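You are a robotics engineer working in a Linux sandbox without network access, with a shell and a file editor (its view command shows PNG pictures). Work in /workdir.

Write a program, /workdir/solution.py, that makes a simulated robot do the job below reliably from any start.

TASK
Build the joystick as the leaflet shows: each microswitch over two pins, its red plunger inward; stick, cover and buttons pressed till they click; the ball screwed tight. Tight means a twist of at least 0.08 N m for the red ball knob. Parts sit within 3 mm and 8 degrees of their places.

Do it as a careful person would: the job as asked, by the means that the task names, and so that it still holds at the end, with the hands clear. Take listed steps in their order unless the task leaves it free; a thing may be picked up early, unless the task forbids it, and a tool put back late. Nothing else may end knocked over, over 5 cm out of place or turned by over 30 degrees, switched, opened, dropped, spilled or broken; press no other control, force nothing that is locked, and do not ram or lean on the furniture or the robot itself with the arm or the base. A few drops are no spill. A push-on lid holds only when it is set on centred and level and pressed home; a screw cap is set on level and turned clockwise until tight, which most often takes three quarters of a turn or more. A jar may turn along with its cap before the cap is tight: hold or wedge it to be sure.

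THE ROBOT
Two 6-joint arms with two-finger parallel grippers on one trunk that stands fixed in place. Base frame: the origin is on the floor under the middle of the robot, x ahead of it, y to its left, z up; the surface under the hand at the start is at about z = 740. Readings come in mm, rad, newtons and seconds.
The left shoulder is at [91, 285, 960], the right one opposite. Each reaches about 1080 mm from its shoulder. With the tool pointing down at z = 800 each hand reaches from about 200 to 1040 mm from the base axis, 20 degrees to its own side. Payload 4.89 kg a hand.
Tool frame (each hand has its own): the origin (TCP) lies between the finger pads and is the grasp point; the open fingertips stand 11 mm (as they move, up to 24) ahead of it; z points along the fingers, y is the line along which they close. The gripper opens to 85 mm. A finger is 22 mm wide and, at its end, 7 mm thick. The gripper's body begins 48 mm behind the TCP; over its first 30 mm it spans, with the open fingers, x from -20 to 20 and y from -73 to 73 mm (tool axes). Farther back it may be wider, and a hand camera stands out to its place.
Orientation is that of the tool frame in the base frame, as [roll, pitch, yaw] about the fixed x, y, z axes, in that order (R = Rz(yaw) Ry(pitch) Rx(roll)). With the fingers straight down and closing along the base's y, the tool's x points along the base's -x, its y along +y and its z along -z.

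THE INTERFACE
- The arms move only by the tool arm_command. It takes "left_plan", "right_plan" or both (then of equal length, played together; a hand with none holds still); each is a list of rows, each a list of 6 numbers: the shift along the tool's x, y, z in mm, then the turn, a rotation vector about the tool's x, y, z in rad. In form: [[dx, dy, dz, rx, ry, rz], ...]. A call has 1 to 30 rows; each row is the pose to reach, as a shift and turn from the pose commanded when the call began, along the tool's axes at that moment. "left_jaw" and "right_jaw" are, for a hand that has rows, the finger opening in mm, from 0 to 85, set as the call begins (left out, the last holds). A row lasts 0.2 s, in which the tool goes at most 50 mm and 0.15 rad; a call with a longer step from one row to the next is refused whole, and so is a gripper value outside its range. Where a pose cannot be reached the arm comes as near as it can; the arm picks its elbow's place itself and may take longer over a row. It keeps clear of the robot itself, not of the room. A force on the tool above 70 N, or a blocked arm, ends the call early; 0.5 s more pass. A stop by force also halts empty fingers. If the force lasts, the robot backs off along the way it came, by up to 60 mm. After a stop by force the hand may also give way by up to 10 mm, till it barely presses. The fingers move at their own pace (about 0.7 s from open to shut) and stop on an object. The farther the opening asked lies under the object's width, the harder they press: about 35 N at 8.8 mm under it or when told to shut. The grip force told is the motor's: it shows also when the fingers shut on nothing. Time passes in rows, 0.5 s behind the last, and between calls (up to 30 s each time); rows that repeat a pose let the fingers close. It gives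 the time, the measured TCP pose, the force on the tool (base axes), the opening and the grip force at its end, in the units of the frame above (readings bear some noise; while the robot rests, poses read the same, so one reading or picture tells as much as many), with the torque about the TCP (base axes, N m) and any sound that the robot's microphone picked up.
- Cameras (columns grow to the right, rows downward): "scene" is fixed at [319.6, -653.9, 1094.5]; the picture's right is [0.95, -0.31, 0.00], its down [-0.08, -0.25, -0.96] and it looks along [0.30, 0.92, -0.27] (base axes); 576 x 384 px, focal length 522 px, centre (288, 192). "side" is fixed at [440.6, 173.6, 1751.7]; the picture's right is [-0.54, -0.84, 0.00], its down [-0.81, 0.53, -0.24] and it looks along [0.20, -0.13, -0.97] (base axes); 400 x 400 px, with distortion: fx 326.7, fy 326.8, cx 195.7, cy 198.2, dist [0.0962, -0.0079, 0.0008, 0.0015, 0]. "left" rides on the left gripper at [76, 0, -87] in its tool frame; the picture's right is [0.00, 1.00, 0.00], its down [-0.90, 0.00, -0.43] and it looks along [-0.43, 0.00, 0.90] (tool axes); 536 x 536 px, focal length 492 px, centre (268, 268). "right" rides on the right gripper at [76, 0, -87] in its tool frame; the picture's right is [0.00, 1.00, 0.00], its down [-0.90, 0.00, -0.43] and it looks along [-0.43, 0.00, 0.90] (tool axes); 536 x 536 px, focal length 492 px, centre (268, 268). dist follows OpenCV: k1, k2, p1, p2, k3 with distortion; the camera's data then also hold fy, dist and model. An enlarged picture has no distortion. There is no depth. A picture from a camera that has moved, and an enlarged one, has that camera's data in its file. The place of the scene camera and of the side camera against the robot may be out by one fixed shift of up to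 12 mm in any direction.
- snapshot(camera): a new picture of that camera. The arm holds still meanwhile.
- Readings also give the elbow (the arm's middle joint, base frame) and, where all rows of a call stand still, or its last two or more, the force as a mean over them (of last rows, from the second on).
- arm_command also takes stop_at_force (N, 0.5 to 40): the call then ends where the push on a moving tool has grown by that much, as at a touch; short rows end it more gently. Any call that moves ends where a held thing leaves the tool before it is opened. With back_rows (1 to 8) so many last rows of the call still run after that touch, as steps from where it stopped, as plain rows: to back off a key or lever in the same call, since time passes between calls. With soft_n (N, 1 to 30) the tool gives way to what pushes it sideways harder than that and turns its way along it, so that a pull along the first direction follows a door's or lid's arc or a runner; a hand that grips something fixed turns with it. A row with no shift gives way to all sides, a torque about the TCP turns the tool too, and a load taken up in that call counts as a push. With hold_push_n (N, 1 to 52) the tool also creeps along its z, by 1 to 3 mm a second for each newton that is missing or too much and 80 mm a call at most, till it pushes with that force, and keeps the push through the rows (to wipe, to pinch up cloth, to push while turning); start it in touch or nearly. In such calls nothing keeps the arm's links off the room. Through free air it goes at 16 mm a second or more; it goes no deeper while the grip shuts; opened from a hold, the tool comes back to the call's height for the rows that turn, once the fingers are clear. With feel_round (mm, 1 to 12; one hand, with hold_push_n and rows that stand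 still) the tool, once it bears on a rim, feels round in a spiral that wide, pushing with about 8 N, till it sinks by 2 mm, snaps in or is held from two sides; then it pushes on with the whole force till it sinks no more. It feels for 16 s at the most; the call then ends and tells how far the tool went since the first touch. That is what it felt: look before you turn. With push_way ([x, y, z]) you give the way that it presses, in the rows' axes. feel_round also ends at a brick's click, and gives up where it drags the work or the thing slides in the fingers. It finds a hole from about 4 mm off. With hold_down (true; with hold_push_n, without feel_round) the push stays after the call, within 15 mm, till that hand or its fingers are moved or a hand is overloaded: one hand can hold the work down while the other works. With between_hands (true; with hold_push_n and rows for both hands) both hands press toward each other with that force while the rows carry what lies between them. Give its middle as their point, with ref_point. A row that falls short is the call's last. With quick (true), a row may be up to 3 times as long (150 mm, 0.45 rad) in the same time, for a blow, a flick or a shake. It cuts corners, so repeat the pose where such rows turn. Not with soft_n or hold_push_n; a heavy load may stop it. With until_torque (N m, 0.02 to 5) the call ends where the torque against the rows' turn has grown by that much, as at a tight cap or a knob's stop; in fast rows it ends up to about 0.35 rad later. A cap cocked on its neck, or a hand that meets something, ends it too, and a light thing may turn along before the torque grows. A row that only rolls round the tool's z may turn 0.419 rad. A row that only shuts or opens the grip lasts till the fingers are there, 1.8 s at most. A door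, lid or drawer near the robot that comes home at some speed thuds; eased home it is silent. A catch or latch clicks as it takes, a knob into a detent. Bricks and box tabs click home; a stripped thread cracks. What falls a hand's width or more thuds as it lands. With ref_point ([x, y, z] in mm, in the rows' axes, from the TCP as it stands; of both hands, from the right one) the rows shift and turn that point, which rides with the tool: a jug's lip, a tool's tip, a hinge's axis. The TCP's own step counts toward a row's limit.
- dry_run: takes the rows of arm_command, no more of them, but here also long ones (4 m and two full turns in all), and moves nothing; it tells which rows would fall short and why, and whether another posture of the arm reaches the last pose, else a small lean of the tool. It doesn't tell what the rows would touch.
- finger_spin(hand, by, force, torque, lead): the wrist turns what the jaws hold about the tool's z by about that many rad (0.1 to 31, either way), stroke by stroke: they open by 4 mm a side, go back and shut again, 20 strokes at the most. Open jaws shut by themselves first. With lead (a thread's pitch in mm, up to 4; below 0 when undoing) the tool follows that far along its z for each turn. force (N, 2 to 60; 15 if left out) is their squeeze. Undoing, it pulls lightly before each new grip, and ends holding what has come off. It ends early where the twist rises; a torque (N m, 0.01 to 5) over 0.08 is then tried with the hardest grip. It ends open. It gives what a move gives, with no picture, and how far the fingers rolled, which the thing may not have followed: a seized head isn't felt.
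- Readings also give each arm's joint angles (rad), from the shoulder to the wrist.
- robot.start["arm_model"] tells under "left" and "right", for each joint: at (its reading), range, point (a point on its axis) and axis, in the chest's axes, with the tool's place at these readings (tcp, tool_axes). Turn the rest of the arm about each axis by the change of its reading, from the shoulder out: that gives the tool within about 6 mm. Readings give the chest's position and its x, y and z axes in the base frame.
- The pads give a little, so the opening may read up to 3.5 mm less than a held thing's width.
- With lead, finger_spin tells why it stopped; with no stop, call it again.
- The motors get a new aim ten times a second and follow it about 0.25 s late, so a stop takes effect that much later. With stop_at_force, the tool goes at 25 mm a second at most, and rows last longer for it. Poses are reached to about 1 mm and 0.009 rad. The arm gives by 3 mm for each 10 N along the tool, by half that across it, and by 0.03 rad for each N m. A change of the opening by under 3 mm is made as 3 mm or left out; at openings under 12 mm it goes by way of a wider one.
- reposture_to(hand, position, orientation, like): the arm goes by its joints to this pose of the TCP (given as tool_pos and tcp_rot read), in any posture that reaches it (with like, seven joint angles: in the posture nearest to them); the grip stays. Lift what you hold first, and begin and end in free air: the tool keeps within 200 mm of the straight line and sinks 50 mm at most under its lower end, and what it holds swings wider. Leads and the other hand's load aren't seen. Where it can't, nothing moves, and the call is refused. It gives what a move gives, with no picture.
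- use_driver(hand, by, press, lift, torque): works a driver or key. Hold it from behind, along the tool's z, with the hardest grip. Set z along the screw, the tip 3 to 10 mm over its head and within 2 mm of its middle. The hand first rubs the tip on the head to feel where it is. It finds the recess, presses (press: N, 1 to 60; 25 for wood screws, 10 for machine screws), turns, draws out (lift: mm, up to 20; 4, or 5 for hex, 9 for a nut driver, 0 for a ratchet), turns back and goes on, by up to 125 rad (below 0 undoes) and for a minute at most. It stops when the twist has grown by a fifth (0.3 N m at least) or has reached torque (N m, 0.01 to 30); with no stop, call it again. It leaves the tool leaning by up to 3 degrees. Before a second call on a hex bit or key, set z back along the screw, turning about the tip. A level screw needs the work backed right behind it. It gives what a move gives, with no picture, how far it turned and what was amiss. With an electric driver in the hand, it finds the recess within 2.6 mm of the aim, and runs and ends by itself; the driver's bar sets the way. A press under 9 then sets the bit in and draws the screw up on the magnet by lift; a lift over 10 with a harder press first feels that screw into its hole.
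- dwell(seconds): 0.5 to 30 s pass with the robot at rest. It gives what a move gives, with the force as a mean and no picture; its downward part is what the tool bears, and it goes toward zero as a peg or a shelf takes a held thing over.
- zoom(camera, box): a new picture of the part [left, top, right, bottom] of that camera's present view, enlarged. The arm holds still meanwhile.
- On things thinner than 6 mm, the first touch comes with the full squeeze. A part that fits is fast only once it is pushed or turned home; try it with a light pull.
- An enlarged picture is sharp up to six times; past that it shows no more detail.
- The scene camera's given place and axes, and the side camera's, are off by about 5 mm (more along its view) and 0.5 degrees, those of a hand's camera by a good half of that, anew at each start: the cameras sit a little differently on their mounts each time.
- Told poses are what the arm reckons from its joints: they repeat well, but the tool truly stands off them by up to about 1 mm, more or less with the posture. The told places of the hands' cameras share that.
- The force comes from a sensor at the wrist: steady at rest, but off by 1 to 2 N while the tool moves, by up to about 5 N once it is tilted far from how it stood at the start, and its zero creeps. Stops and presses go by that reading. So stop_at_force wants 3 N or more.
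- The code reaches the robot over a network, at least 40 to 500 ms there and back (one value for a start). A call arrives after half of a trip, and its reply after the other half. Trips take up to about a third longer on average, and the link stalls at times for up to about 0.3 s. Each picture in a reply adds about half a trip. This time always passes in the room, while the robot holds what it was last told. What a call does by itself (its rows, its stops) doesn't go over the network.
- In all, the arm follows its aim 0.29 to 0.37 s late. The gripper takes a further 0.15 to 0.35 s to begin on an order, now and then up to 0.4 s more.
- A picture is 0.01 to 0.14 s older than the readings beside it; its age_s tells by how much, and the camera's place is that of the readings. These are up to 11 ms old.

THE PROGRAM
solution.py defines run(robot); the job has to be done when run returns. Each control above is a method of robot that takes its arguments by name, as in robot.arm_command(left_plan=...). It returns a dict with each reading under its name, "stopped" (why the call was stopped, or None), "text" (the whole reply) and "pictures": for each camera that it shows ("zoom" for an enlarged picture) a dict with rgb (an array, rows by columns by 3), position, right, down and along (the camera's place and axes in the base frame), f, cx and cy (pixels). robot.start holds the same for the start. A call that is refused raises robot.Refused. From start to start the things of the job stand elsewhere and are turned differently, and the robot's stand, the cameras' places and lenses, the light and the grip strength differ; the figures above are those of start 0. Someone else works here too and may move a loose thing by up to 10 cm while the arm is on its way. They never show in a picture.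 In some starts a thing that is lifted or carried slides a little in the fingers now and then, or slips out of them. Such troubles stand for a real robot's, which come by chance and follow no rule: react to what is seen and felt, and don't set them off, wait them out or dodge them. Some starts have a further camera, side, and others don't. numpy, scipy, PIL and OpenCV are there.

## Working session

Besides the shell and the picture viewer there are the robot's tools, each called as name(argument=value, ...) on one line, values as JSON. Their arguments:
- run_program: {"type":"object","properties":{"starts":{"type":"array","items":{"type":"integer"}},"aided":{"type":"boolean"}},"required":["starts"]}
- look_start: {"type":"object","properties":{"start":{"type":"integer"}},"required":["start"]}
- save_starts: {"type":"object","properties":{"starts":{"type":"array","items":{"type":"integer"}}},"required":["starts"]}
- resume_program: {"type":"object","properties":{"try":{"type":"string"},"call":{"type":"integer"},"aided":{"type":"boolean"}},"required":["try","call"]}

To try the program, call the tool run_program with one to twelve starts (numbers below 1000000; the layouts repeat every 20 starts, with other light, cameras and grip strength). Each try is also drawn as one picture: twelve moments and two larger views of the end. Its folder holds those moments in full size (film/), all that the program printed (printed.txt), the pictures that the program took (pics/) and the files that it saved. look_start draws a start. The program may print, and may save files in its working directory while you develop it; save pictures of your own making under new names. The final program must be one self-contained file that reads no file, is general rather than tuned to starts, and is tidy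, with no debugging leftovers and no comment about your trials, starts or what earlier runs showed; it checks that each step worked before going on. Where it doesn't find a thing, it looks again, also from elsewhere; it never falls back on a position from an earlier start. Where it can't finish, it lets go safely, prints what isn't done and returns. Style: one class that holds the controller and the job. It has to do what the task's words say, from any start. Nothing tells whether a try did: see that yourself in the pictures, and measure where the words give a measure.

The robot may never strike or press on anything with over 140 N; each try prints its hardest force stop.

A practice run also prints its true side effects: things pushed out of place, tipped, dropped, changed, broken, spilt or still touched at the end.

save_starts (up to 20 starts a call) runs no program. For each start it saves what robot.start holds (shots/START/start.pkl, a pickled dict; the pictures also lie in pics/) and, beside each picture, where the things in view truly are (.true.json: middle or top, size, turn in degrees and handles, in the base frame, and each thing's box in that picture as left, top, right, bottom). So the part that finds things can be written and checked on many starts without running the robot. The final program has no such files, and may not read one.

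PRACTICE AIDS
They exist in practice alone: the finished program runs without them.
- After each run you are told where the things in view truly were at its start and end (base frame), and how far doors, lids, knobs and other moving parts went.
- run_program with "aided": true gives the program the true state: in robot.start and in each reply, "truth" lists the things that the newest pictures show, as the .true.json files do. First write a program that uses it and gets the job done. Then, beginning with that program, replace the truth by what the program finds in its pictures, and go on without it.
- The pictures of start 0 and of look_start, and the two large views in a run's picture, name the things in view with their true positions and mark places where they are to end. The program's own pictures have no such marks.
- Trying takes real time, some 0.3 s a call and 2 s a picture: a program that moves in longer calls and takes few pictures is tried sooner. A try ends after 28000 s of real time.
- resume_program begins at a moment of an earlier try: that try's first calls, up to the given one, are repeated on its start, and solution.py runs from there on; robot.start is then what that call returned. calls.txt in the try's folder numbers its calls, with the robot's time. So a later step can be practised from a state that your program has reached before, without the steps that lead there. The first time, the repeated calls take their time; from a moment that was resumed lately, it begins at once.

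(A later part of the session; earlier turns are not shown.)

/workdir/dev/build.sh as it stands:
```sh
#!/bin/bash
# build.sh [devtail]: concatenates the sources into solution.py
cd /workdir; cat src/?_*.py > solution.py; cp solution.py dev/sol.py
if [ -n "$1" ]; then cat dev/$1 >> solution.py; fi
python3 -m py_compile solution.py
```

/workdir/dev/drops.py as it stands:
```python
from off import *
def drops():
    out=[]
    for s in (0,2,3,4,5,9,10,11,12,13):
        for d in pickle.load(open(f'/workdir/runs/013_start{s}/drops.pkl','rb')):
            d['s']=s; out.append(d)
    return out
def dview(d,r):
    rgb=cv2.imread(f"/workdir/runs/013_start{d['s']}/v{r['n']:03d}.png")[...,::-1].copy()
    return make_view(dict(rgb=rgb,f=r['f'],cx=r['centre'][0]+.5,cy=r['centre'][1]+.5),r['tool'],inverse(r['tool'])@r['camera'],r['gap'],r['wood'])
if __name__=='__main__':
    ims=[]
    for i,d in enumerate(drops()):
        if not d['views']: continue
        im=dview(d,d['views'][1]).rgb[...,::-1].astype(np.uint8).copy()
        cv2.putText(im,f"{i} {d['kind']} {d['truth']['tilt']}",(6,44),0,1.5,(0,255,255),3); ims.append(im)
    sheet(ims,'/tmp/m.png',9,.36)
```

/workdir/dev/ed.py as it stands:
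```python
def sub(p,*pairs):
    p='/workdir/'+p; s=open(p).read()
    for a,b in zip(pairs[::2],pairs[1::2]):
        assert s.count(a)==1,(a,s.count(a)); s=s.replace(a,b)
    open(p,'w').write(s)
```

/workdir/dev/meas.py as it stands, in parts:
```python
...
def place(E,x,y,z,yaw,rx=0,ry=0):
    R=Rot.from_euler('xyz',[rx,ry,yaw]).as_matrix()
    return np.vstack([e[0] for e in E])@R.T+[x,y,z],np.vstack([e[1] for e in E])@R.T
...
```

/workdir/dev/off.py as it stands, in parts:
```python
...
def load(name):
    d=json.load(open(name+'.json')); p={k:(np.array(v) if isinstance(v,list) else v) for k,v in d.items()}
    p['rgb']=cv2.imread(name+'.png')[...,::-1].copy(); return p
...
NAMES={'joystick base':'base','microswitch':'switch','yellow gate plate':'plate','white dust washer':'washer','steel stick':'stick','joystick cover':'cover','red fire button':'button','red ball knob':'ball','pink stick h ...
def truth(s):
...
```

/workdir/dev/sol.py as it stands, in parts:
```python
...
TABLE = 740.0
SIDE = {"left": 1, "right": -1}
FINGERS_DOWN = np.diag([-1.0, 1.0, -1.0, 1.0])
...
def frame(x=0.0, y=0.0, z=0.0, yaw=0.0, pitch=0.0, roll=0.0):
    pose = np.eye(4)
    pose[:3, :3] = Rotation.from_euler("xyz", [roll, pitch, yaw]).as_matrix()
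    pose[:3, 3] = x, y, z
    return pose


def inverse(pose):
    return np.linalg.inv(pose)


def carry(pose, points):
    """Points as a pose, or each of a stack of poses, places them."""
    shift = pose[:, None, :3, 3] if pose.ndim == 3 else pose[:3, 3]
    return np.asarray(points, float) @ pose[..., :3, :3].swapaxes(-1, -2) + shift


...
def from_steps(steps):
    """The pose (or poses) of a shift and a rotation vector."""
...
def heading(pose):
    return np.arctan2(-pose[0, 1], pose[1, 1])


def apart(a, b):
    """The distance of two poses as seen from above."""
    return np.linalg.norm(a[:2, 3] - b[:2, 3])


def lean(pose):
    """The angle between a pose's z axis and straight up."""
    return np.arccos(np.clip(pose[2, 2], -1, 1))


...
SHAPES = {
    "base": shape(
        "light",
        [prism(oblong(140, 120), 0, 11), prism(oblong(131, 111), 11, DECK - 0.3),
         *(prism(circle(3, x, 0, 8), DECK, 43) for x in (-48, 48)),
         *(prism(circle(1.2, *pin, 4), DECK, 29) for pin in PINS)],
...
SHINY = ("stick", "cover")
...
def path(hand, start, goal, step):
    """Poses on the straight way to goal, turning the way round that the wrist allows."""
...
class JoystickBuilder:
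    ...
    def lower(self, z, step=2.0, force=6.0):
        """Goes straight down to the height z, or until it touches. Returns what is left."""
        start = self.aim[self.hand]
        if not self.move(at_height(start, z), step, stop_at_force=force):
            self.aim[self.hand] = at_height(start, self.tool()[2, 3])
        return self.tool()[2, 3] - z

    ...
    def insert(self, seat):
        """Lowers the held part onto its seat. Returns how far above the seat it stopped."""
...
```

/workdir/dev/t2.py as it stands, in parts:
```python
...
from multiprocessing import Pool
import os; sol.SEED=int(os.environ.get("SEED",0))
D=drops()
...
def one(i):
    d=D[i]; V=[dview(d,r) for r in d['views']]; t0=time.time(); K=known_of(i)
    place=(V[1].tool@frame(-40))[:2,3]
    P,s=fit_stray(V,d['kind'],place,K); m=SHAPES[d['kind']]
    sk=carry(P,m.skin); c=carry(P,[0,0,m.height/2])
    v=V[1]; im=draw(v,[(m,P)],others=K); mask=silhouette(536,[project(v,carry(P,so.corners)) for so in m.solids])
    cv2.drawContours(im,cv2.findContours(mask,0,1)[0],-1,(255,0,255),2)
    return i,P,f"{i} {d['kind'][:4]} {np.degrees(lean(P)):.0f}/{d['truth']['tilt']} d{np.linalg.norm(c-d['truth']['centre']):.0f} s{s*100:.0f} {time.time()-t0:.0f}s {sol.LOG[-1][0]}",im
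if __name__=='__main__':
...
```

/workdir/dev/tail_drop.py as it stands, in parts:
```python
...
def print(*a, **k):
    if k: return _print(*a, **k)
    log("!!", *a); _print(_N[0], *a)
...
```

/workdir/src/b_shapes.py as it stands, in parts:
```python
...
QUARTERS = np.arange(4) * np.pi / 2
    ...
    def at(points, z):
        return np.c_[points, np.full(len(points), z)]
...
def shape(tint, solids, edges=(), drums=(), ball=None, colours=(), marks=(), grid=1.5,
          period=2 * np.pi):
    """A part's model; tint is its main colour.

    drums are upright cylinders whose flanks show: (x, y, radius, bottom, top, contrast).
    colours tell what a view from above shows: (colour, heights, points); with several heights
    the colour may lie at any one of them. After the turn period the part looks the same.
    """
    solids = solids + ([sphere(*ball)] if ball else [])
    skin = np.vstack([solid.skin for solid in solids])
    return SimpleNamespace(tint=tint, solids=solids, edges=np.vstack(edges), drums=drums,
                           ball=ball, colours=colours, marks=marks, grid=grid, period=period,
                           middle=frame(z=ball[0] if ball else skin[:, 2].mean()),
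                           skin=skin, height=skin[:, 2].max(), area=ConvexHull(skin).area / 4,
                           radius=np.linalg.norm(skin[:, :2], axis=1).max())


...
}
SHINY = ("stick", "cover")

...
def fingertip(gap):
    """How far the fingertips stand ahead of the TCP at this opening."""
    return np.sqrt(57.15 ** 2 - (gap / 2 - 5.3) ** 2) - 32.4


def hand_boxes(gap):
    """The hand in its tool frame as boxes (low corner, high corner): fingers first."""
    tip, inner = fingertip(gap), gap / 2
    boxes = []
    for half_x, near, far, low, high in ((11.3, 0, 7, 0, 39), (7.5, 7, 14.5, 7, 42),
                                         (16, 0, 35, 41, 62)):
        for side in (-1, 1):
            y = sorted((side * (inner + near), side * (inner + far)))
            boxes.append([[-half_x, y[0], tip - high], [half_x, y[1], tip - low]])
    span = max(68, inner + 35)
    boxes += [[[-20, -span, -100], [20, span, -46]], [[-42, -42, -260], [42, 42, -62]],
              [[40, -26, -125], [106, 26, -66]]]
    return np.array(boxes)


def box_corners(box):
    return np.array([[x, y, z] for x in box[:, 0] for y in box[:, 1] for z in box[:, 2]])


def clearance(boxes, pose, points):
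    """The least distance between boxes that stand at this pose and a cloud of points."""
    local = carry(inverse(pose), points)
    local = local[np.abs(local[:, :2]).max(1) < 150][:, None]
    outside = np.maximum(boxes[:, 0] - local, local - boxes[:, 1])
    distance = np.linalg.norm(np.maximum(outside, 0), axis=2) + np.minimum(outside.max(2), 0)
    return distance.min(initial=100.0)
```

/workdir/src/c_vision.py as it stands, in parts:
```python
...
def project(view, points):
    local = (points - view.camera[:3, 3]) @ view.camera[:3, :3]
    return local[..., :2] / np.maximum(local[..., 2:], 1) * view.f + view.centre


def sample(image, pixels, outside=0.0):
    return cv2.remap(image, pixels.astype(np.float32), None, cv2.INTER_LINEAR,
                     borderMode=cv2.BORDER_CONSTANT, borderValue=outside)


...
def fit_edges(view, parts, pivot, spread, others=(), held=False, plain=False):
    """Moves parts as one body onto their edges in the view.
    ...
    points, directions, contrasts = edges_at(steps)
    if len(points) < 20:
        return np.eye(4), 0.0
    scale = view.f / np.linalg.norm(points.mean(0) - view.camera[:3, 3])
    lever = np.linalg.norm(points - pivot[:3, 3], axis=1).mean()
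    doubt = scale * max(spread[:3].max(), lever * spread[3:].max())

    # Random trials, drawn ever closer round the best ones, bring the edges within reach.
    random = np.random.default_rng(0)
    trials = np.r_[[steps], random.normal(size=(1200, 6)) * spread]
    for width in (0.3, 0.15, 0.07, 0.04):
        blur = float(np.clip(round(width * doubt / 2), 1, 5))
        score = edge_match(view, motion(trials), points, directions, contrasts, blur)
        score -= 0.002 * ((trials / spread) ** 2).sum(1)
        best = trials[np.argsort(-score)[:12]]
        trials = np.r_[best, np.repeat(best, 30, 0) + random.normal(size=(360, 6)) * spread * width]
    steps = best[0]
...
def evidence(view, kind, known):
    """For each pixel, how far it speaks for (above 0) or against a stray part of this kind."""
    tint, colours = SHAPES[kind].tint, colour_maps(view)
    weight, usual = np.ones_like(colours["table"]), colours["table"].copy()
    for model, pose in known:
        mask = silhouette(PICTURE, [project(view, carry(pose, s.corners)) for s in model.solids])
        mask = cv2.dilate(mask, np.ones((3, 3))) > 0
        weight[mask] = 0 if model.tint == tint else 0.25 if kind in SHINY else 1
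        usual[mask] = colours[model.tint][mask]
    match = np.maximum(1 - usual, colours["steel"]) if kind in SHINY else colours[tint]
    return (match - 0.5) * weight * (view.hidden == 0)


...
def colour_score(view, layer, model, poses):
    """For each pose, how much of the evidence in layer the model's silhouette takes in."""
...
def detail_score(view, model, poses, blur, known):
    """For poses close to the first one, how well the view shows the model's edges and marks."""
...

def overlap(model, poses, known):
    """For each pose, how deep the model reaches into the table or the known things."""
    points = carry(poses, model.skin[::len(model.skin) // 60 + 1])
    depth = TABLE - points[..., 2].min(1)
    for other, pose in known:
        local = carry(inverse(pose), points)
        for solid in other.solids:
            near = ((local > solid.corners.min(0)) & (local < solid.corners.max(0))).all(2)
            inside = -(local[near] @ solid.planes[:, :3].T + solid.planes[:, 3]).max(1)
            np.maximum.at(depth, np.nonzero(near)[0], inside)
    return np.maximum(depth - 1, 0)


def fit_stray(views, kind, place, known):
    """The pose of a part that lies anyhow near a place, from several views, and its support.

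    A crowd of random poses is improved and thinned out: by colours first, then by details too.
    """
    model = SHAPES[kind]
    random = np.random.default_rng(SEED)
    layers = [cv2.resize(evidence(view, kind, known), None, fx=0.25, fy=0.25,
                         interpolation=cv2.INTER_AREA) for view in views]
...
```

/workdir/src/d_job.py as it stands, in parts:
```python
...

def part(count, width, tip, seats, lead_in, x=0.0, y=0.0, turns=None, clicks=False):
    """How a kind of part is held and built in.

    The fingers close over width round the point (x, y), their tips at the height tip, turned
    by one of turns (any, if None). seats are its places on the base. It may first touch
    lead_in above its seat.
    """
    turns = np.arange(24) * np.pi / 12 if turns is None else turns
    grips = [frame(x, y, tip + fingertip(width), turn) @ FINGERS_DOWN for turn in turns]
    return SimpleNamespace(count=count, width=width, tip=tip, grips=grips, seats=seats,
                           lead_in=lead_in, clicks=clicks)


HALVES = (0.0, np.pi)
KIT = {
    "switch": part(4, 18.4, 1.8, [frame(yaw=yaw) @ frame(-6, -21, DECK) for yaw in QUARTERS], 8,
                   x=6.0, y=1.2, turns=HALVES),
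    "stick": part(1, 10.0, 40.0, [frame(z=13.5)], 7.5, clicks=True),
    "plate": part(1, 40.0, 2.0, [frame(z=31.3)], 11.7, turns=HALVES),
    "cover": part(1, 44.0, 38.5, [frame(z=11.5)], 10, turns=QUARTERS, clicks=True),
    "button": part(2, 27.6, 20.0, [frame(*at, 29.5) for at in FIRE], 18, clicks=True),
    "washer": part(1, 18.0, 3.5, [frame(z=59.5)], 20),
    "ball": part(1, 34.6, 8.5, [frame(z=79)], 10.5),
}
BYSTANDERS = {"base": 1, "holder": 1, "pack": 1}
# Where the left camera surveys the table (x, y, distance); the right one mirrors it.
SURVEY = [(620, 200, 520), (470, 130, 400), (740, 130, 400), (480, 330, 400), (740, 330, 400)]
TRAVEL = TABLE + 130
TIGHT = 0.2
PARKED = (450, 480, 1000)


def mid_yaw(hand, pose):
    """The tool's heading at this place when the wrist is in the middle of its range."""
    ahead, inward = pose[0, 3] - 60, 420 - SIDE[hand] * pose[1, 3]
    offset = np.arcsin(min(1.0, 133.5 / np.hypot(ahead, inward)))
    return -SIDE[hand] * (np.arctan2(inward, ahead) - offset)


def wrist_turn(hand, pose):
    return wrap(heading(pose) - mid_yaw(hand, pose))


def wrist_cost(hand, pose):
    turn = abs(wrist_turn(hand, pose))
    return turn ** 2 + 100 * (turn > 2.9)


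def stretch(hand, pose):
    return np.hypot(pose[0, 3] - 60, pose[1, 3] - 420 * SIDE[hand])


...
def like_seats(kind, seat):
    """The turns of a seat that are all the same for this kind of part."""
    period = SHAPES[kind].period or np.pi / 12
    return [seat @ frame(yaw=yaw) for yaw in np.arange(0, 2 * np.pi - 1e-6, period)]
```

```bash
cd /workdir/dev && python3 - <<'EOF'
import re
p='/workdir/src/c_vision.py'; s=open(p).read()
a=s.index('def fit_stray')
s=s[:a]+'''def fit_stray(views, kind, place, known, thorough):
    """The pose of a part that lies anyhow near a place, from several views, and its support.

    A crowd of random poses is improved and thinned out, by their colours and details.
    """
    model, middle = SHAPES[kind], SHAPES[kind].middle
    random = np.random.default_rng(SEED)
    layers = [cv2.resize(evidence(view, kind, known), None, fx=0.25, fy=0.25,
                         interpolation=cv2.INTER_AREA) for view in views]
    known = [(other, pose) for other, pose in known
             if apart(pose, frame(*place)) < other.radius + model.radius + 50]
    flat = kind in ("plate", "cover")
    turn = min(0.35, 9 / max(model.radius, model.height / 2))

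    def score(poses, blur):
        total = -0.04 * overlap(model, poses, [] if flat else known)
        for view, layer in zip(views, layers):
            total += colour_score(view, layer, model, poses) / len(views) / (1 + thorough)
            if blur:
                total += detail_score(view, model, poses, blur, known) / len(views)
        return total

    def improve(pose, widths, details):
        for width in widths:
            steps = random.normal(size=(24, 6)) * width * [5, 5, 5, turn, turn, turn]
            steps *= (random.random((24, 6)) < 0.6) * (np.arange(24) > 0)[:, None]
            trials = pose @ middle @ from_steps(steps) @ inverse(middle)
            scores = score(trials, details * float(np.clip(round(8 * width), 1, 5)))
            pose = trials[scores.argmax()]
        return scores.max(), pose

    def thin_out(poses, widths, keep, details=True):
        results = sorted((improve(pose, widths, details) for pose in poses), key=lambda r: -r[0])
        LOG.append([round(r[0], 2) for r in results[:4]])
        return np.array([pose for _, pose in results[:keep]])

    def scatter(spots, keep):
        angles = random.uniform(-1, 1, (len(spots), 3)) * ([0.3, 0.3, np.pi] if flat else np.pi)
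        turns = Rotation.from_euler("xyz", angles).as_rotvec()
        poses = from_steps(np.c_[spots, turns]) @ inverse(middle)
        return poses[np.argsort(-score(poses, 0))[:keep]]

    spots = [*place, TABLE] + random.uniform([-40, -40, 3], [40, 40, 85], (100, 200, 3))
    weight = sum(sample(cv2.blur(layer, (7, 7)), project(view, spots) / 4)
                 for view, layer in zip(views, layers))
    spots = spots.reshape(-1, 3)[np.argsort(-weight.ravel())[:800]]
    if thorough:
        poses = thin_out(scatter(spots.repeat(15, 0), 300), (1, 0.7, 0.5), 100)
        poses = thin_out(poses, (0.7, 0.5, 0.4, 0.3), 30)
    else:
        poses = thin_out(scatter(spots.repeat(4, 0), 40), (1, 0.8, 0.6, 0.5, 0.4), 10, False)
        poses = thin_out(poses, (0.5, 0.3, 0.3, 0.2), 6, False)
    spots = (poses @ middle)[:3, :3, 3].repeat(600, 0)
    poses = thin_out([*poses, *scatter(spots, 24)], (0.6, 0.4, 0.3, 0.3), 8)
    poses = thin_out(poses, (0.4, 0.3, 0.2, 0.2), 2)
    # Turned over, a part may cast much the same silhouettes.
    flips = from_steps(np.c_[np.zeros((4, 3)), np.pi * np.eye(4, 3)])[2 * flat:]
    poses = np.vstack(poses[:, None] @ middle @ flips @ inverse(middle))
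    poses = thin_out(poses, (0.5, 0.3, 0.2, 0.2, 0.15, 0.1), 3)
    pose = thin_out(poses, (0.2, 0.15, 0.1, 0.1, 0.07, 0.05, 0.04), 1)[0]
    spread = [0.5, 0.5, 0.5, 0.02, 0.02, 0.02]
    return pose, np.mean([fit_edges(view, [(model, pose)], pose, spread, known, plain=True)[1]
                          for view in views])
SEED = 0; LOG = []
'''
open(p,'w').write(s)
from ed import sub
sub('dev/t2.py',"place,K); m","place,K,int(os.environ.get('TH',0))); m")
EOF
./build.sh && export OMP_NUM_THREADS=1; for s in 0 1 2; do TH=1 SEED=$s timeout 200 python3 t2.py 4 5 14 35 | tr '\n' '|'; echo; done
```

```text
4 swit 66/119 d4 s67 20s 0.77|5 swit 139/136 d3 s91 20s 0.94|14 stic 93/119 d44 s33 27s 0.18|35 stic 119/118 d2 s70 27s 0.46|
4 swit 65/119 d4 s72 19s 0.79|5 swit 138/136 d4 s91 18s 0.94|14 stic 82/119 d43 s37 26s 0.17|35 stic 120/118 d1 s72 25s 0.46|
4 swit 66/119 d4 s63 19s 0.79|5 swit 137/136 d4 s91 19s 0.94|14 stic 98/119 d44 s32 27s 0.19|35 stic 119/118 d2 s70 25s 0.46|
```

```bash
cd /workdir/dev && python3 - <<'EOF'
from ed import sub
sub('src/c_vision.py','''    match = np.maximum(1 - usual, colours["steel"]) if kind in SHINY else colours[tint]
    return (match - 0.5) * weight * (view.hidden == 0)''','''    match = np.maximum(1 - usual, colours["steel"]) + 0.2 if kind in SHINY else colours[tint]
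    return (match - 0.5) * weight * (view.hidden == 0)''','''np.argsort(-weight.ravel())[:800]]
    if thorough:
        poses = thin_out(scatter(spots.repeat(15, 0), 300)''','''np.argsort(-weight.ravel())]
    if thorough:
        poses = thin_out(scatter(spots[:3000].repeat(5, 0), 300)''','''scatter(spots.repeat(4, 0), 40)''','''scatter(spots[:800].repeat(4, 0), 40)''')
EOF
./build.sh && export OMP_NUM_THREADS=1; for s in 0 1; do TH=1 SEED=$s timeout 200 python3 t2.py 4 5 14 35 | tr '\n' '|'; echo;  TH=0 SEED=$s timeout 200 python3 t2.py stick cover | tr '\n' '|'; echo; done
```

```text
4 swit 66/119 d4 s59 21s 0.79|5 swit 137/136 d4 s91 22s 0.94|14 stic 119/119 d1 s84 30s 0.43|35 stic 119/118 d1 s70 30s 0.55|
6 stic 70/70 d1 s85 6s 1.22|8 cove 0/0 d1 s97 5s 2.23|14 stic 119/119 d1 s84 6s 0.48|16 cove 13/13 d1 s98 5s 1.76|35 stic 119/118 d1 s71 7s 0.78|37 cove 20/20 d2 s100 5s 2.02|43 stic 71/71 d1 s88 7s 0.68|45 cove 0/17 d47 s14 5s 1.28|
4 swit 66/119 d4 s63 21s 0.8|5 swit 139/136 d4 s91 21s 0.94|14 stic 120/119 d1 s83 30s 0.38|35 stic 119/118 d2 s71 30s 0.55|
6 stic 70/70 d1 s85 7s 1.23|8 cove 1/0 d1 s97 5s 2.24|14 stic 119/119 d1 s84 7s 0.53|16 cove 13/13 d1 s98 5s 1.76|35 stic 119/118 d2 s70 6s 0.77|37 cove 20/20 d2 s99 5s 2.02|43 stic 71/71 d1 s90 6s 0.68|45 cove 1/17 d47 s16 5s 1.29|
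```

```bash
cd /workdir && python3 - <<'EOF'
import sys; sys.path.insert(0,'dev')
from ed import sub
sub('src/c_vision.py','''    match = np.maximum(1 - usual, colours["steel"]) + 0.2 if kind in SHINY else colours[tint]
''','''    match = np.maximum(1 - usual, colours["steel"]) + SHINY[kind] if kind in SHINY else colours[tint]
''')
sub('src/b_shapes.py','''SHINY = ("stick", "cover")''','''# Shiny parts, and how much of them may mirror the table's colour.
SHINY = {"stick": 0.2, "cover": 0.0}''')
EOF
grep -h -B4 -A1 "ball" runs/013_start3/log.txt | grep -E "gap 3[0-9]|!!" | cut -c1-200 | tail -6; for s in 27 28; do grep -B4 -A1 "left the tool" runs/012_start$s/log.txt | cut -c1-220 | head -7; done; for f in runs/012_*/log.txt runs/013_*/log.txt; do grep -A3 -E "_jaw': 24.6" $f | grep -o "gap [0-9.]*" | tr '\n' ' '; echo; done | grep gap; python3 - <<'EOF'
import cv2,numpy as np,glob
ims=[cv2.imread(f) for f in sorted(glob.glob('/workdir/shots/*/pics/*side.png'))[:4]]
cv2.imwrite('/tmp/m.png',np.hstack([cv2.resize(i,(350,350)) for i in ims]))
EOF
```

```text
234 t437 r arm 1 {'right_jaw': 24.6} pos [599.7, -193.5, 771.5] y0 err [0.7, 0.2, -0.5] F [-0.1, 0.1, 0.7] Tz 0.02 gap 32.8  
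!! the fingers missed the ball
210 t362 l arm 2  pos [656.7, 406.1, 818.0] y-129 err [0.3, -0.2, 0.2] F [-0.1, -0.3, 0.6] Tz 0.03 gap 56.4  
211 t363 l arm 2  pos [656.1, 405.7, 817.7] y-129 err [0.1, -0.1, -0.1] F [0.1, 0.0, 0.3] Tz 0.0 gap 56.4  
212 t365 l arm 6 {'stop_at_force': 6.0} pos [656.1, 405.3, 800.8] y-129 err [0.1, -0.5, 0.0] F [-0.1, -0.4, 0.4] Tz 0.01 gap 56.4  
213 t366 l arm 1 {'left_jaw': 34.0} pos [656.1, 405.3, 800.8] y-129 err [0.1, -0.5, 0.0] F [-0.3, -0.5, 0.4] Tz 0.02 gap 43.9  
214 t368 l arm 5  pos [655.9, 405.4, 900.1] y-129 err [-0.1, -0.4, 0.1] F [-0.5, -0.4, -0.9] Tz -0.01 gap 34.5 stopped in row 5 (left hand): the held thing left the tool; the commanded pose is now the measured one 
!! the cover slipped out
--
185 t303 l arm 2  pos [492.1, 151.5, 800.6] y-15 err [-0.6, 0.1, -0.5] F [-0.4, 0.1, 0.2] Tz -0.01 gap 39.2  
186 t305 l arm 6 {'stop_at_force': 6.0} pos [491.7, 151.6, 783.9] y-15 err [-1.0, 0.2, -0.2] F [-0.6, -0.6, 0.4] Tz 0.0 gap 39.2  
187 t306 l arm 1 {'left_jaw': 17.6} pos [491.6, 151.6, 784.0] y-15 err [-1.1, 0.2, -0.1] F [-0.6, -0.5, 0.8] Tz -0.01 gap 27.5  
188 t308 l arm 4  pos [492.2, 151.1, 852.9] y-15 err [-0.5, -0.3, -0.5] F [-0.6, -0.6, -0.9] Tz -0.02 gap 27.5  
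189 t310 l arm 6  pos [648.0, 120.1, 852.6] y-11 err [-0.7, 0.3, -0.8] F [-0.4, 0.3, -0.7] Tz -0.01 gap 17.2 stopped in row 6 (left hand): the held thing left the tool; the commanded pose is now the measured one 
!! the button slipped out
gap 34.6 gap 34.6 gap 34.6 
gap 34.7 gap 34.7 gap 34.7 
gap 34.4 gap 34.4 gap 34.4 
gap 33.3 gap 33.3 gap 33.3 
gap 33.9 gap 33.5 gap 33.5 gap 33.5 
gap 34.4 gap 34.4 gap 34.4 gap 34.4 
gap 33.6 gap 33.6 gap 33.6 gap 33.6 
gap 34.3 gap 34.3 gap 34.3 gap 34.3 
gap 33.2 gap 33.2 gap 33.2 gap 33.2 
gap 34.5 gap 34.5 gap 34.5 gap 34.5 
gap 32.8 gap 46.3 gap 46.3 
gap 34.0 gap 34.0 gap 34.0 gap 34.0 
gap 34.8 gap 34.8 gap 34.8 gap 34.8 
gap 34.6 gap 34.6 gap 34.6 gap 34.6 
```

View /tmp/m.png

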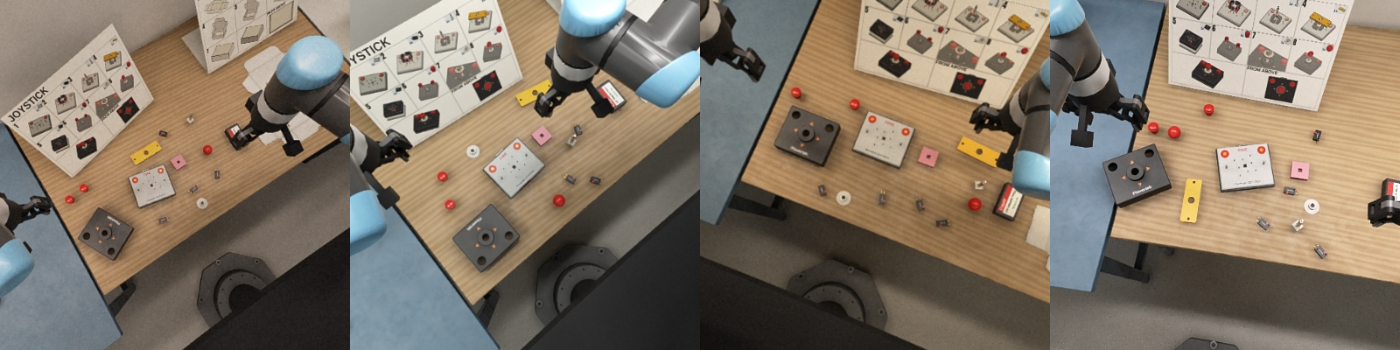

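```bash
cd /workdir/dev && python3 - <<'EOF'
from off import *
for s in range(20):
    T={}
    for f in glob.glob(f'/workdir/shots/{s}/pics/*.true.json'):
        for t in json.load(open(f))['things']: T[t['name']+str(t['centre'])]=t
    L=[t for t in T.values() if 'leaflet' in t['name']]; K=truth(s); xs=[P[0,3] for k,P in K]; b=[P for k,P in K if k=='base'][0]
    if s==0: print([(t['name'],t['size']) for t in T.values() if 'switch' in t['name'] or 'leaflet' in t['name']][:8], L[0])
    print(s,'base',b[:2,3].round(),'x',round(min(xs)),round(max(xs)),[(t['centre'][:2],round(t['yaw']),t['size']) for t in L if 'joy' in t['name'].lower() or 1][:2])
EOF
```

```text
Traceback (most recent call last):
  File "<stdin>", line 7, in <module>
IndexError: list index out of range
```

```bash
cd /workdir/dev && python3 - <<'EOF'
from off import *
seen={}
for s in range(20):
    T={}
    for f in glob.glob(f'/workdir/shots/{s}/pics/*.true.json'):
        for t in json.load(open(f))['things']: T[t['name']+str(t['centre'])]=t; seen.setdefault(t['name'],t.get('size'))
    K=truth(s); xs=[P[0,3] for k,P in K]; b=[P for k,P in K if k=='base'][0]
    L=[t for t in T.values() if t['name'] not in NAMES and t.get('size') and t['size'][2]>150]
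    print(s,'base',b[:2,3].round(),'x',round(min(xs)),round(max(xs)),[(t['centre'][:2],round(t['yaw'])) for t in L][:2])
print(seen)
EOF
```

```text
0 base [642. 113.] x 494 787 []
1 base [541. -42.] x 366 678 [([855.0, -40.0], -96)]
2 base [538.  23.] x 405 771 []
3 base [568.  94.] x 450 744 []
4 base [506.  52.] x 383 655 []
5 base [651.  65.] x 484 793 []
6 base [642.  -6.] x 478 876 [([912.0, -149.0], -84)]
7 base [608. 110.] x 481 811 []
8 base [613.  70.] x 424 750 []
9 base [535.  70.] x 369 694 []
10 base [615.  14.] x 427 676 [([888.0, -37.0], -85)]
11 base [701. -23.] x 516 848 []
12 base [581.  93.] x 476 776 []
13 base [ 493. -124.] x 440 748 []
14 base [581. -86.] x 425 766 []
15 base [648. -46.] x 488 776 []
16 base [725.   1.] x 554 832 []
17 base [630. -69.] x 461 780 []
18 base [529.  65.] x 384 671 []
19 base [701. -27.] x 463 837 []
{'joystick base': [140.0, 124.0, 43.0], 'microswitch': [35.0, 19.0, 10.0], 'yellow gate plate': [112.0, 40.0, 8.0], 'white dust washer': [38.0, 38.0, 12.0], 'steel stick': [20.0, 20.0, 76.0], 'joystick cover': [140.0, 120.0, 48.0], 'red fire button': [28.0, 28.0, 30.0], 'red ball knob': [35.0, 33.0, 36.0], 'black memory pack': [88.0, 52.0, 26.0], 'pink stick holder': [44.0, 44.0, 14.0], 'white mailer left inner wall': None, 'brass thumb nut': [25.0, 25.0, 13.0], 'joystick leaflet': [420.0, 193.0, 265.0], 'holding bar': [20.0, 248.0, 8.0], 'white mailer left wall top': None, 'white mailer left back ear': None, 'white mailer left outer wall': None, 'white mailer left front ear': None}
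```

```bash
cd /workdir/dev && python3 - <<'EOF'
from ed import sub
sub('src/b_shapes.py','''              [[40, -26, -125], [106, 26, -66]]]
''','''              [[40, -26, -125], [106, 26, -66]], [[-60, -170, -400], [60, 170, -200]]]
''','''    """The hand in its tool frame as boxes (low corner, high corner): fingers first."""''',
'''    """The hand in its tool frame as boxes (low corner, high corner): fingers first, wrist last."""''',
'''def box_corners(box):
    return np.array([[x, y, z] for x in box[:, 0] for y in box[:, 1] for z in box[:, 2]])
''','''def box_corners(*boxes):
    return np.array([[x, y, z] for box in boxes
                     for x in box[:, 0] for y in box[:, 1] for z in box[:, 2]])
''','''    local = local[np.abs(local[:, :2]).max(1) < 150][:, None]
''','''    local = local[np.abs(local[:, :2]).max(1) < 190][:, None]
''','''    return distance.min(initial=100.0)
''','''    return distance.min(initial=100.0)


def overlap(clouds, parts):
    """For each cloud of points, how deep it reaches into the table or into one of the parts."""
    depth = TABLE - clouds[..., 2].min(1)
    for model, pose in parts:
        local = carry(inverse(pose), clouds)
        for solid in model.solids:
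            near = ((local > solid.corners.min(0)) & (local < solid.corners.max(0))).all(2)
            inside = -(local[near] @ solid.planes[:, :3].T + solid.planes[:, 3]).max(1)
            np.maximum.at(depth, np.nonzero(near)[0], inside)
    return np.maximum(depth, 0)
''')
p='/workdir/src/c_vision.py'; s=open(p).read()
a=s.index('def overlap'); b=s.index('def fit_stray')
s=s[:a]+'''def spot_strays(view, kind, known, places):
    """The likeliest of a grid of places to hold a stray part of this kind: (score, place)."""
    area = SHAPES[kind].area / (places[0, 1, 0] - places[0, 0, 0]) ** 2
    image = sample(evidence(view, kind, known), project(view, places))
    inner, outer = round(0.5 * np.sqrt(area)), round(4 * np.sqrt(area))
    crowd = cv2.boxFilter(np.float32(image > 0), -1, (outer, outer), normalize=False) / area
    score = cv2.blur(image, (inner, inner)) - 0.08 * np.maximum(0, crowd - 2)
    peaks = (score > 0.12) & (score == cv2.dilate(score, np.ones((3 * inner, 3 * inner))))
    return list(zip(score[peaks], places[peaks]))


'''+s[b:]
open(p,'w').write(s)
sub('src/c_vision.py','''        total = -0.04 * overlap(model, poses, [] if flat else known)
''','''        skin = carry(poses, model.skin[::len(model.skin) // 60 + 1])
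        total = -0.04 * np.maximum(overlap(skin, [] if flat else known) - 1, 0)
''','''    random = np.random.default_rng(SEED)''','''    random = np.random.default_rng(0)''','''        LOG.append([round(r[0], 2) for r in results[:4]])
''','','''SEED = 0; LOG = []
''','','''spots = [*place, TABLE] + random''','''spots = [*place[:2], TABLE] + random''')
sub('dev/t2.py',"import os; sol.SEED=int(os.environ.get(\"SEED\",0))","import os"," {sol.LOG[-1][0]}","")

# ---- the job's figures
sub('src/d_job.py','''def part(count, width, tip, seats, lead_in, x=0.0, y=0.0, turns=None, clicks=False):
    """How a kind of part is held and built in.

    The fingers close over width round the point (x, y), their tips at the height tip, turned
    by one of turns (any, if None). seats are its places on the base. It may first touch
    lead_in above its seat.
    """
    turns = np.arange(24) * np.pi / 12 if turns is None else turns
    grips = [frame(x, y, tip + fingertip(width), turn) @ FINGERS_DOWN for turn in turns]
    return SimpleNamespace(count=count, width=width, tip=tip, grips=grips, seats=seats,
                           lead_in=lead_in, clicks=clicks)


HALVES = (0.0, np.pi)
''','''HALVES = (0.0, np.pi)
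ROUND = np.arange(24) * np.pi / 12


def part(width, tip, seats, lead_in, x=0.0, y=0.0, turns=ROUND, clicks=False):
    """How a kind of part is held and built in.

    The fingers close over width round the point (x, y), their tips at the height tip, turned
    by one of turns. seats are its places on the base. It may first touch lead_in above its seat.
    """
    grips = [frame(x, y, tip + fingertip(width), turn) @ FINGERS_DOWN for turn in turns]
    return SimpleNamespace(width=width, tip=tip, grips=grips, seats=seats, lead_in=lead_in,
                           clicks=clicks)


def clasps(width, z, turns=ROUND / 2, x=0.0, y=0.0, roll=0.0):
    """Lines along which the fingers may close on a part: the width, and a frame whose y it is."""
    return [(width, frame(x, y, z, turn, roll=roll)) for turn in turns]


def rest(tilt, rank, slack, turns=ROUND):
    """A way for a part to lie, tilted by so many degrees; the lower its rank, the better.

    The part settles that way if it is let go up to slack degrees off it.
    """
    ups = np.array([frame(yaw=turn, pitch=np.radians(tilt))[:3, 2] for turn in turns])
    return ups, rank, np.radians(slack)


''','"switch": part(4, ','"switch": part(','"stick": part(1, ','"stick": part(','"plate": part(1, ','"plate": part(','"cover": part(1, ','"cover": part(',
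'"button": part(2, ','"button": part(','"washer": part(1, ','"washer": part(','"ball": part(1, 34.6','"ball": part(34.0',
'''BYSTANDERS = {"base": 1, "holder": 1, "pack": 1}
''','''CLASPS = {
    "switch": (clasps(16, 5.2, [0], -8) + clasps(18.4, 5.2, [0], 6, 1.2)
               + clasps(35, 5.2, [np.pi / 2], -3.5) + clasps(10.3, 5.2, [0], -7, roll=np.pi / 2)
               + clasps(10.3, 5.2, [0], 7, roll=np.pi / 2)),
    "stick": clasps(10, 34) + clasps(10, 50) + clasps(20, 14, QUARTERS[:2]),
    "plate": clasps(40, 4, [0], -32) + clasps(40, 4, [0]) + clasps(40, 4, [0], 32),
    "cover": clasps(44, 42),
    "button": clasps(22.8, 7) + clasps(27.6, 21.5) + clasps(29, 14.5, [0], roll=np.pi / 2),
    "washer": clasps(18, 7) + clasps(38, 1),
    "ball": clasps(34, 18.5) + clasps(34, 18.5, ROUND, roll=0.6),
}
RESTS = {
    "switch": [rest(0, 0, 35), rest(90, 10, 12, [np.pi / 2]), rest(90, 10, 8, [np.pi]),
               rest(180, 20, 35)],
    "stick": [rest(0, 0, 4), rest(97, 10, 30)],
    "plate": [rest(0, 0, 25)],
    "cover": [rest(0, 0, 20)],
    "button": [rest(0, 0, 20), rest(81, 10, 25), rest(180, 20, 15)],
    "washer": [rest(0, 0, 78), rest(180, 20, 25)],
    "ball": [rest(0, 0, 15), rest(65, 10, 15), rest(100, 14, 20), rest(140, 20, 40)],
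}
HOPELESS = 100
BYSTANDERS = Counter(["base", "holder", "pack"])
''','''    ahead, inward = pose[0, 3] - 60, 420 - SIDE[hand] * pose[1, 3]
''','''    wrist = carry(pose, WRIST)
    ahead, inward = wrist[0] - 60, 420 - SIDE[hand] * wrist[1]
''','''PARKED = (450, 480, 1000)
''','''PARKED = (450, 480, 1000)
WRIST = (0, 0, -260)
''','''def stretch(hand, pose):
    return np.hypot(pose[0, 3] - 60, pose[1, 3] - 420 * SIDE[hand])
''','''def reach_cost(hand, pose):
    """How awkward a pose is for a hand: by its wrist, its reach and where its camera stands."""
    x, y, _ = carry(pose, WRIST)
    stretch = np.hypot(x - 60, y - 420 * SIDE[hand])
    return (wrist_cost(hand, pose) + 0.3 * heading(pose) ** 2 + max(0, stretch - 780) / 10
            + max(0, 300 - stretch) / 10 + max(0, -SIDE[hand] * y) / 20)
''','''    return [seat @ frame(yaw=yaw) for yaw in np.arange(0, 2 * np.pi - 1e-6, period)]
''','''    return [seat @ frame(yaw=yaw) for yaw in np.arange(0, 2 * np.pi - 1e-6, period)]


def stands(thing):
    """Whether a loose part stands upright on the table."""
    middle = SHAPES[thing.kind].middle
    return (lean(thing.pose) < (0.8 if thing.kind == "ball" else 0.1)
            and abs((thing.pose @ middle - middle)[2, 3] - TABLE) < 3)


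def depth_in_hand(kind, hold, gap):
    """How far the hand has to draw back until its fingers are clear of a part."""
    return fingertip(gap) - carry(hold, SHAPES[kind].skin)[:, 2].min()


def plan_release(kind, holds, gap):
    """How best to set down a part, for each of its poses in the hand.

    Returns the costs, the tool's pitches and the TCP's heights over the table.
    """
    pitches = np.radians(np.arange(-30, 73, 2))
    ups = np.c_[np.sin(pitches), 0 * pitches, -np.cos(pitches)]
    part_low = (carry(holds, SHAPES[kind].hull) @ ups.T).min(1)
    hand_low = (box_corners(*hand_boxes(gap)) @ ups.T).min(0) - 2
    drop = np.maximum(0, part_low - hand_low)
    costs = []
    for directions, rank, slack in RESTS[kind]:
        fall = np.arccos((ups @ holds[:, :3, :3] @ directions.T).max(2).clip(-1, 1)) / slack
        costs.append(rank + 4 * fall ** 2 + HOPELESS * ((fall > 1) | (drop > 20 * slack)))
    cost = np.min(costs, axis=0) + 0.5 * drop + pitches ** 2
    best = np.arange(len(holds)), cost.argmin(1)
    return cost[best], pitches[best[1]], -np.minimum(part_low, hand_low)[best]


def rank_grips(thing, others):
    """Grips on a part that lies anyhow, as (cost, width, grip); the best for righting it first."""
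    ways = np.array([frame(pitch=pitch) @ frame(aside, 0, depth, flip) for flip in HALVES
                     for pitch in np.radians(np.arange(0, 360, 5))
                     for aside in (-7, 0, 7) for depth in (2.5, 5, 9)])
    shallow = np.tile([0.2 * abs(aside) + 0.3 * (9 - depth)
                       for aside in (-7, 0, 7) for depth in (2.5, 5, 9)], len(ways) // 9)
    ranked = []
    for width, clasp in CLASPS[thing.kind]:
        grips = clasp @ ways @ frame(z=-fingertip(width))
        tools = thing.pose @ grips
        tilt = np.arccos(np.clip(-tools[:, 2, 2], -1, 1))
        fit = np.flatnonzero((tilt < 0.8) & (np.abs(tools[:, 2, 1]) < 0.7))
        hand = box_corners(*hand_boxes(width), *hand_boxes(width + 6)) + [0, 0, 1.5]
        fit = fit[overlap(carry(tools[fit], hand), others) == 0]
        if len(fit):
            cost = plan_release(thing.kind, inverse(grips[fit]), width)[0] + shallow[fit]
            cost += 3 * tilt[fit] ** 2 + 10 * tools[fit, 2, 1] ** 2
            ranked += [(c, width, grip) for c, grip in zip(cost, grips[fit]) if c < HOPELESS]
    return sorted(ranked, key=lambda option: option[0])
''')
sub('src/b_shapes.py','''                           middle=frame(z=ball[0] if ball else skin[:, 2].mean()),
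                           skin=skin, height=skin[:, 2].max(), area=ConvexHull(skin).area / 4,
''' if 0 else '''    skin = np.vstack([solid.skin for solid in solids])
''','''    skin = np.vstack([solid.skin for solid in solids])
    hull = ConvexHull(skin)
''','area=ConvexHull(skin).area / 4,','area=hull.area / 4,\n                           hull=skin[hull.vertices],')
EOF
grep -n -A8 "hull = ConvexHull(skin)" ../src/b_shapes.py
```

```text
93:    hull = ConvexHull(skin)
94-    return SimpleNamespace(tint=tint, solids=solids, edges=np.vstack(edges), drums=drums,
95-                           ball=ball, colours=colours, marks=marks, grid=grid, period=period,
96-                           middle=frame(z=ball[0] if ball else skin[:, 2].mean()),
97-                           skin=skin, height=skin[:, 2].max(), area=hull.area / 4,
98-                           hull=skin[hull.vertices],
99-                           radius=np.linalg.norm(skin[:, :2], axis=1).max())
100-
101-
```

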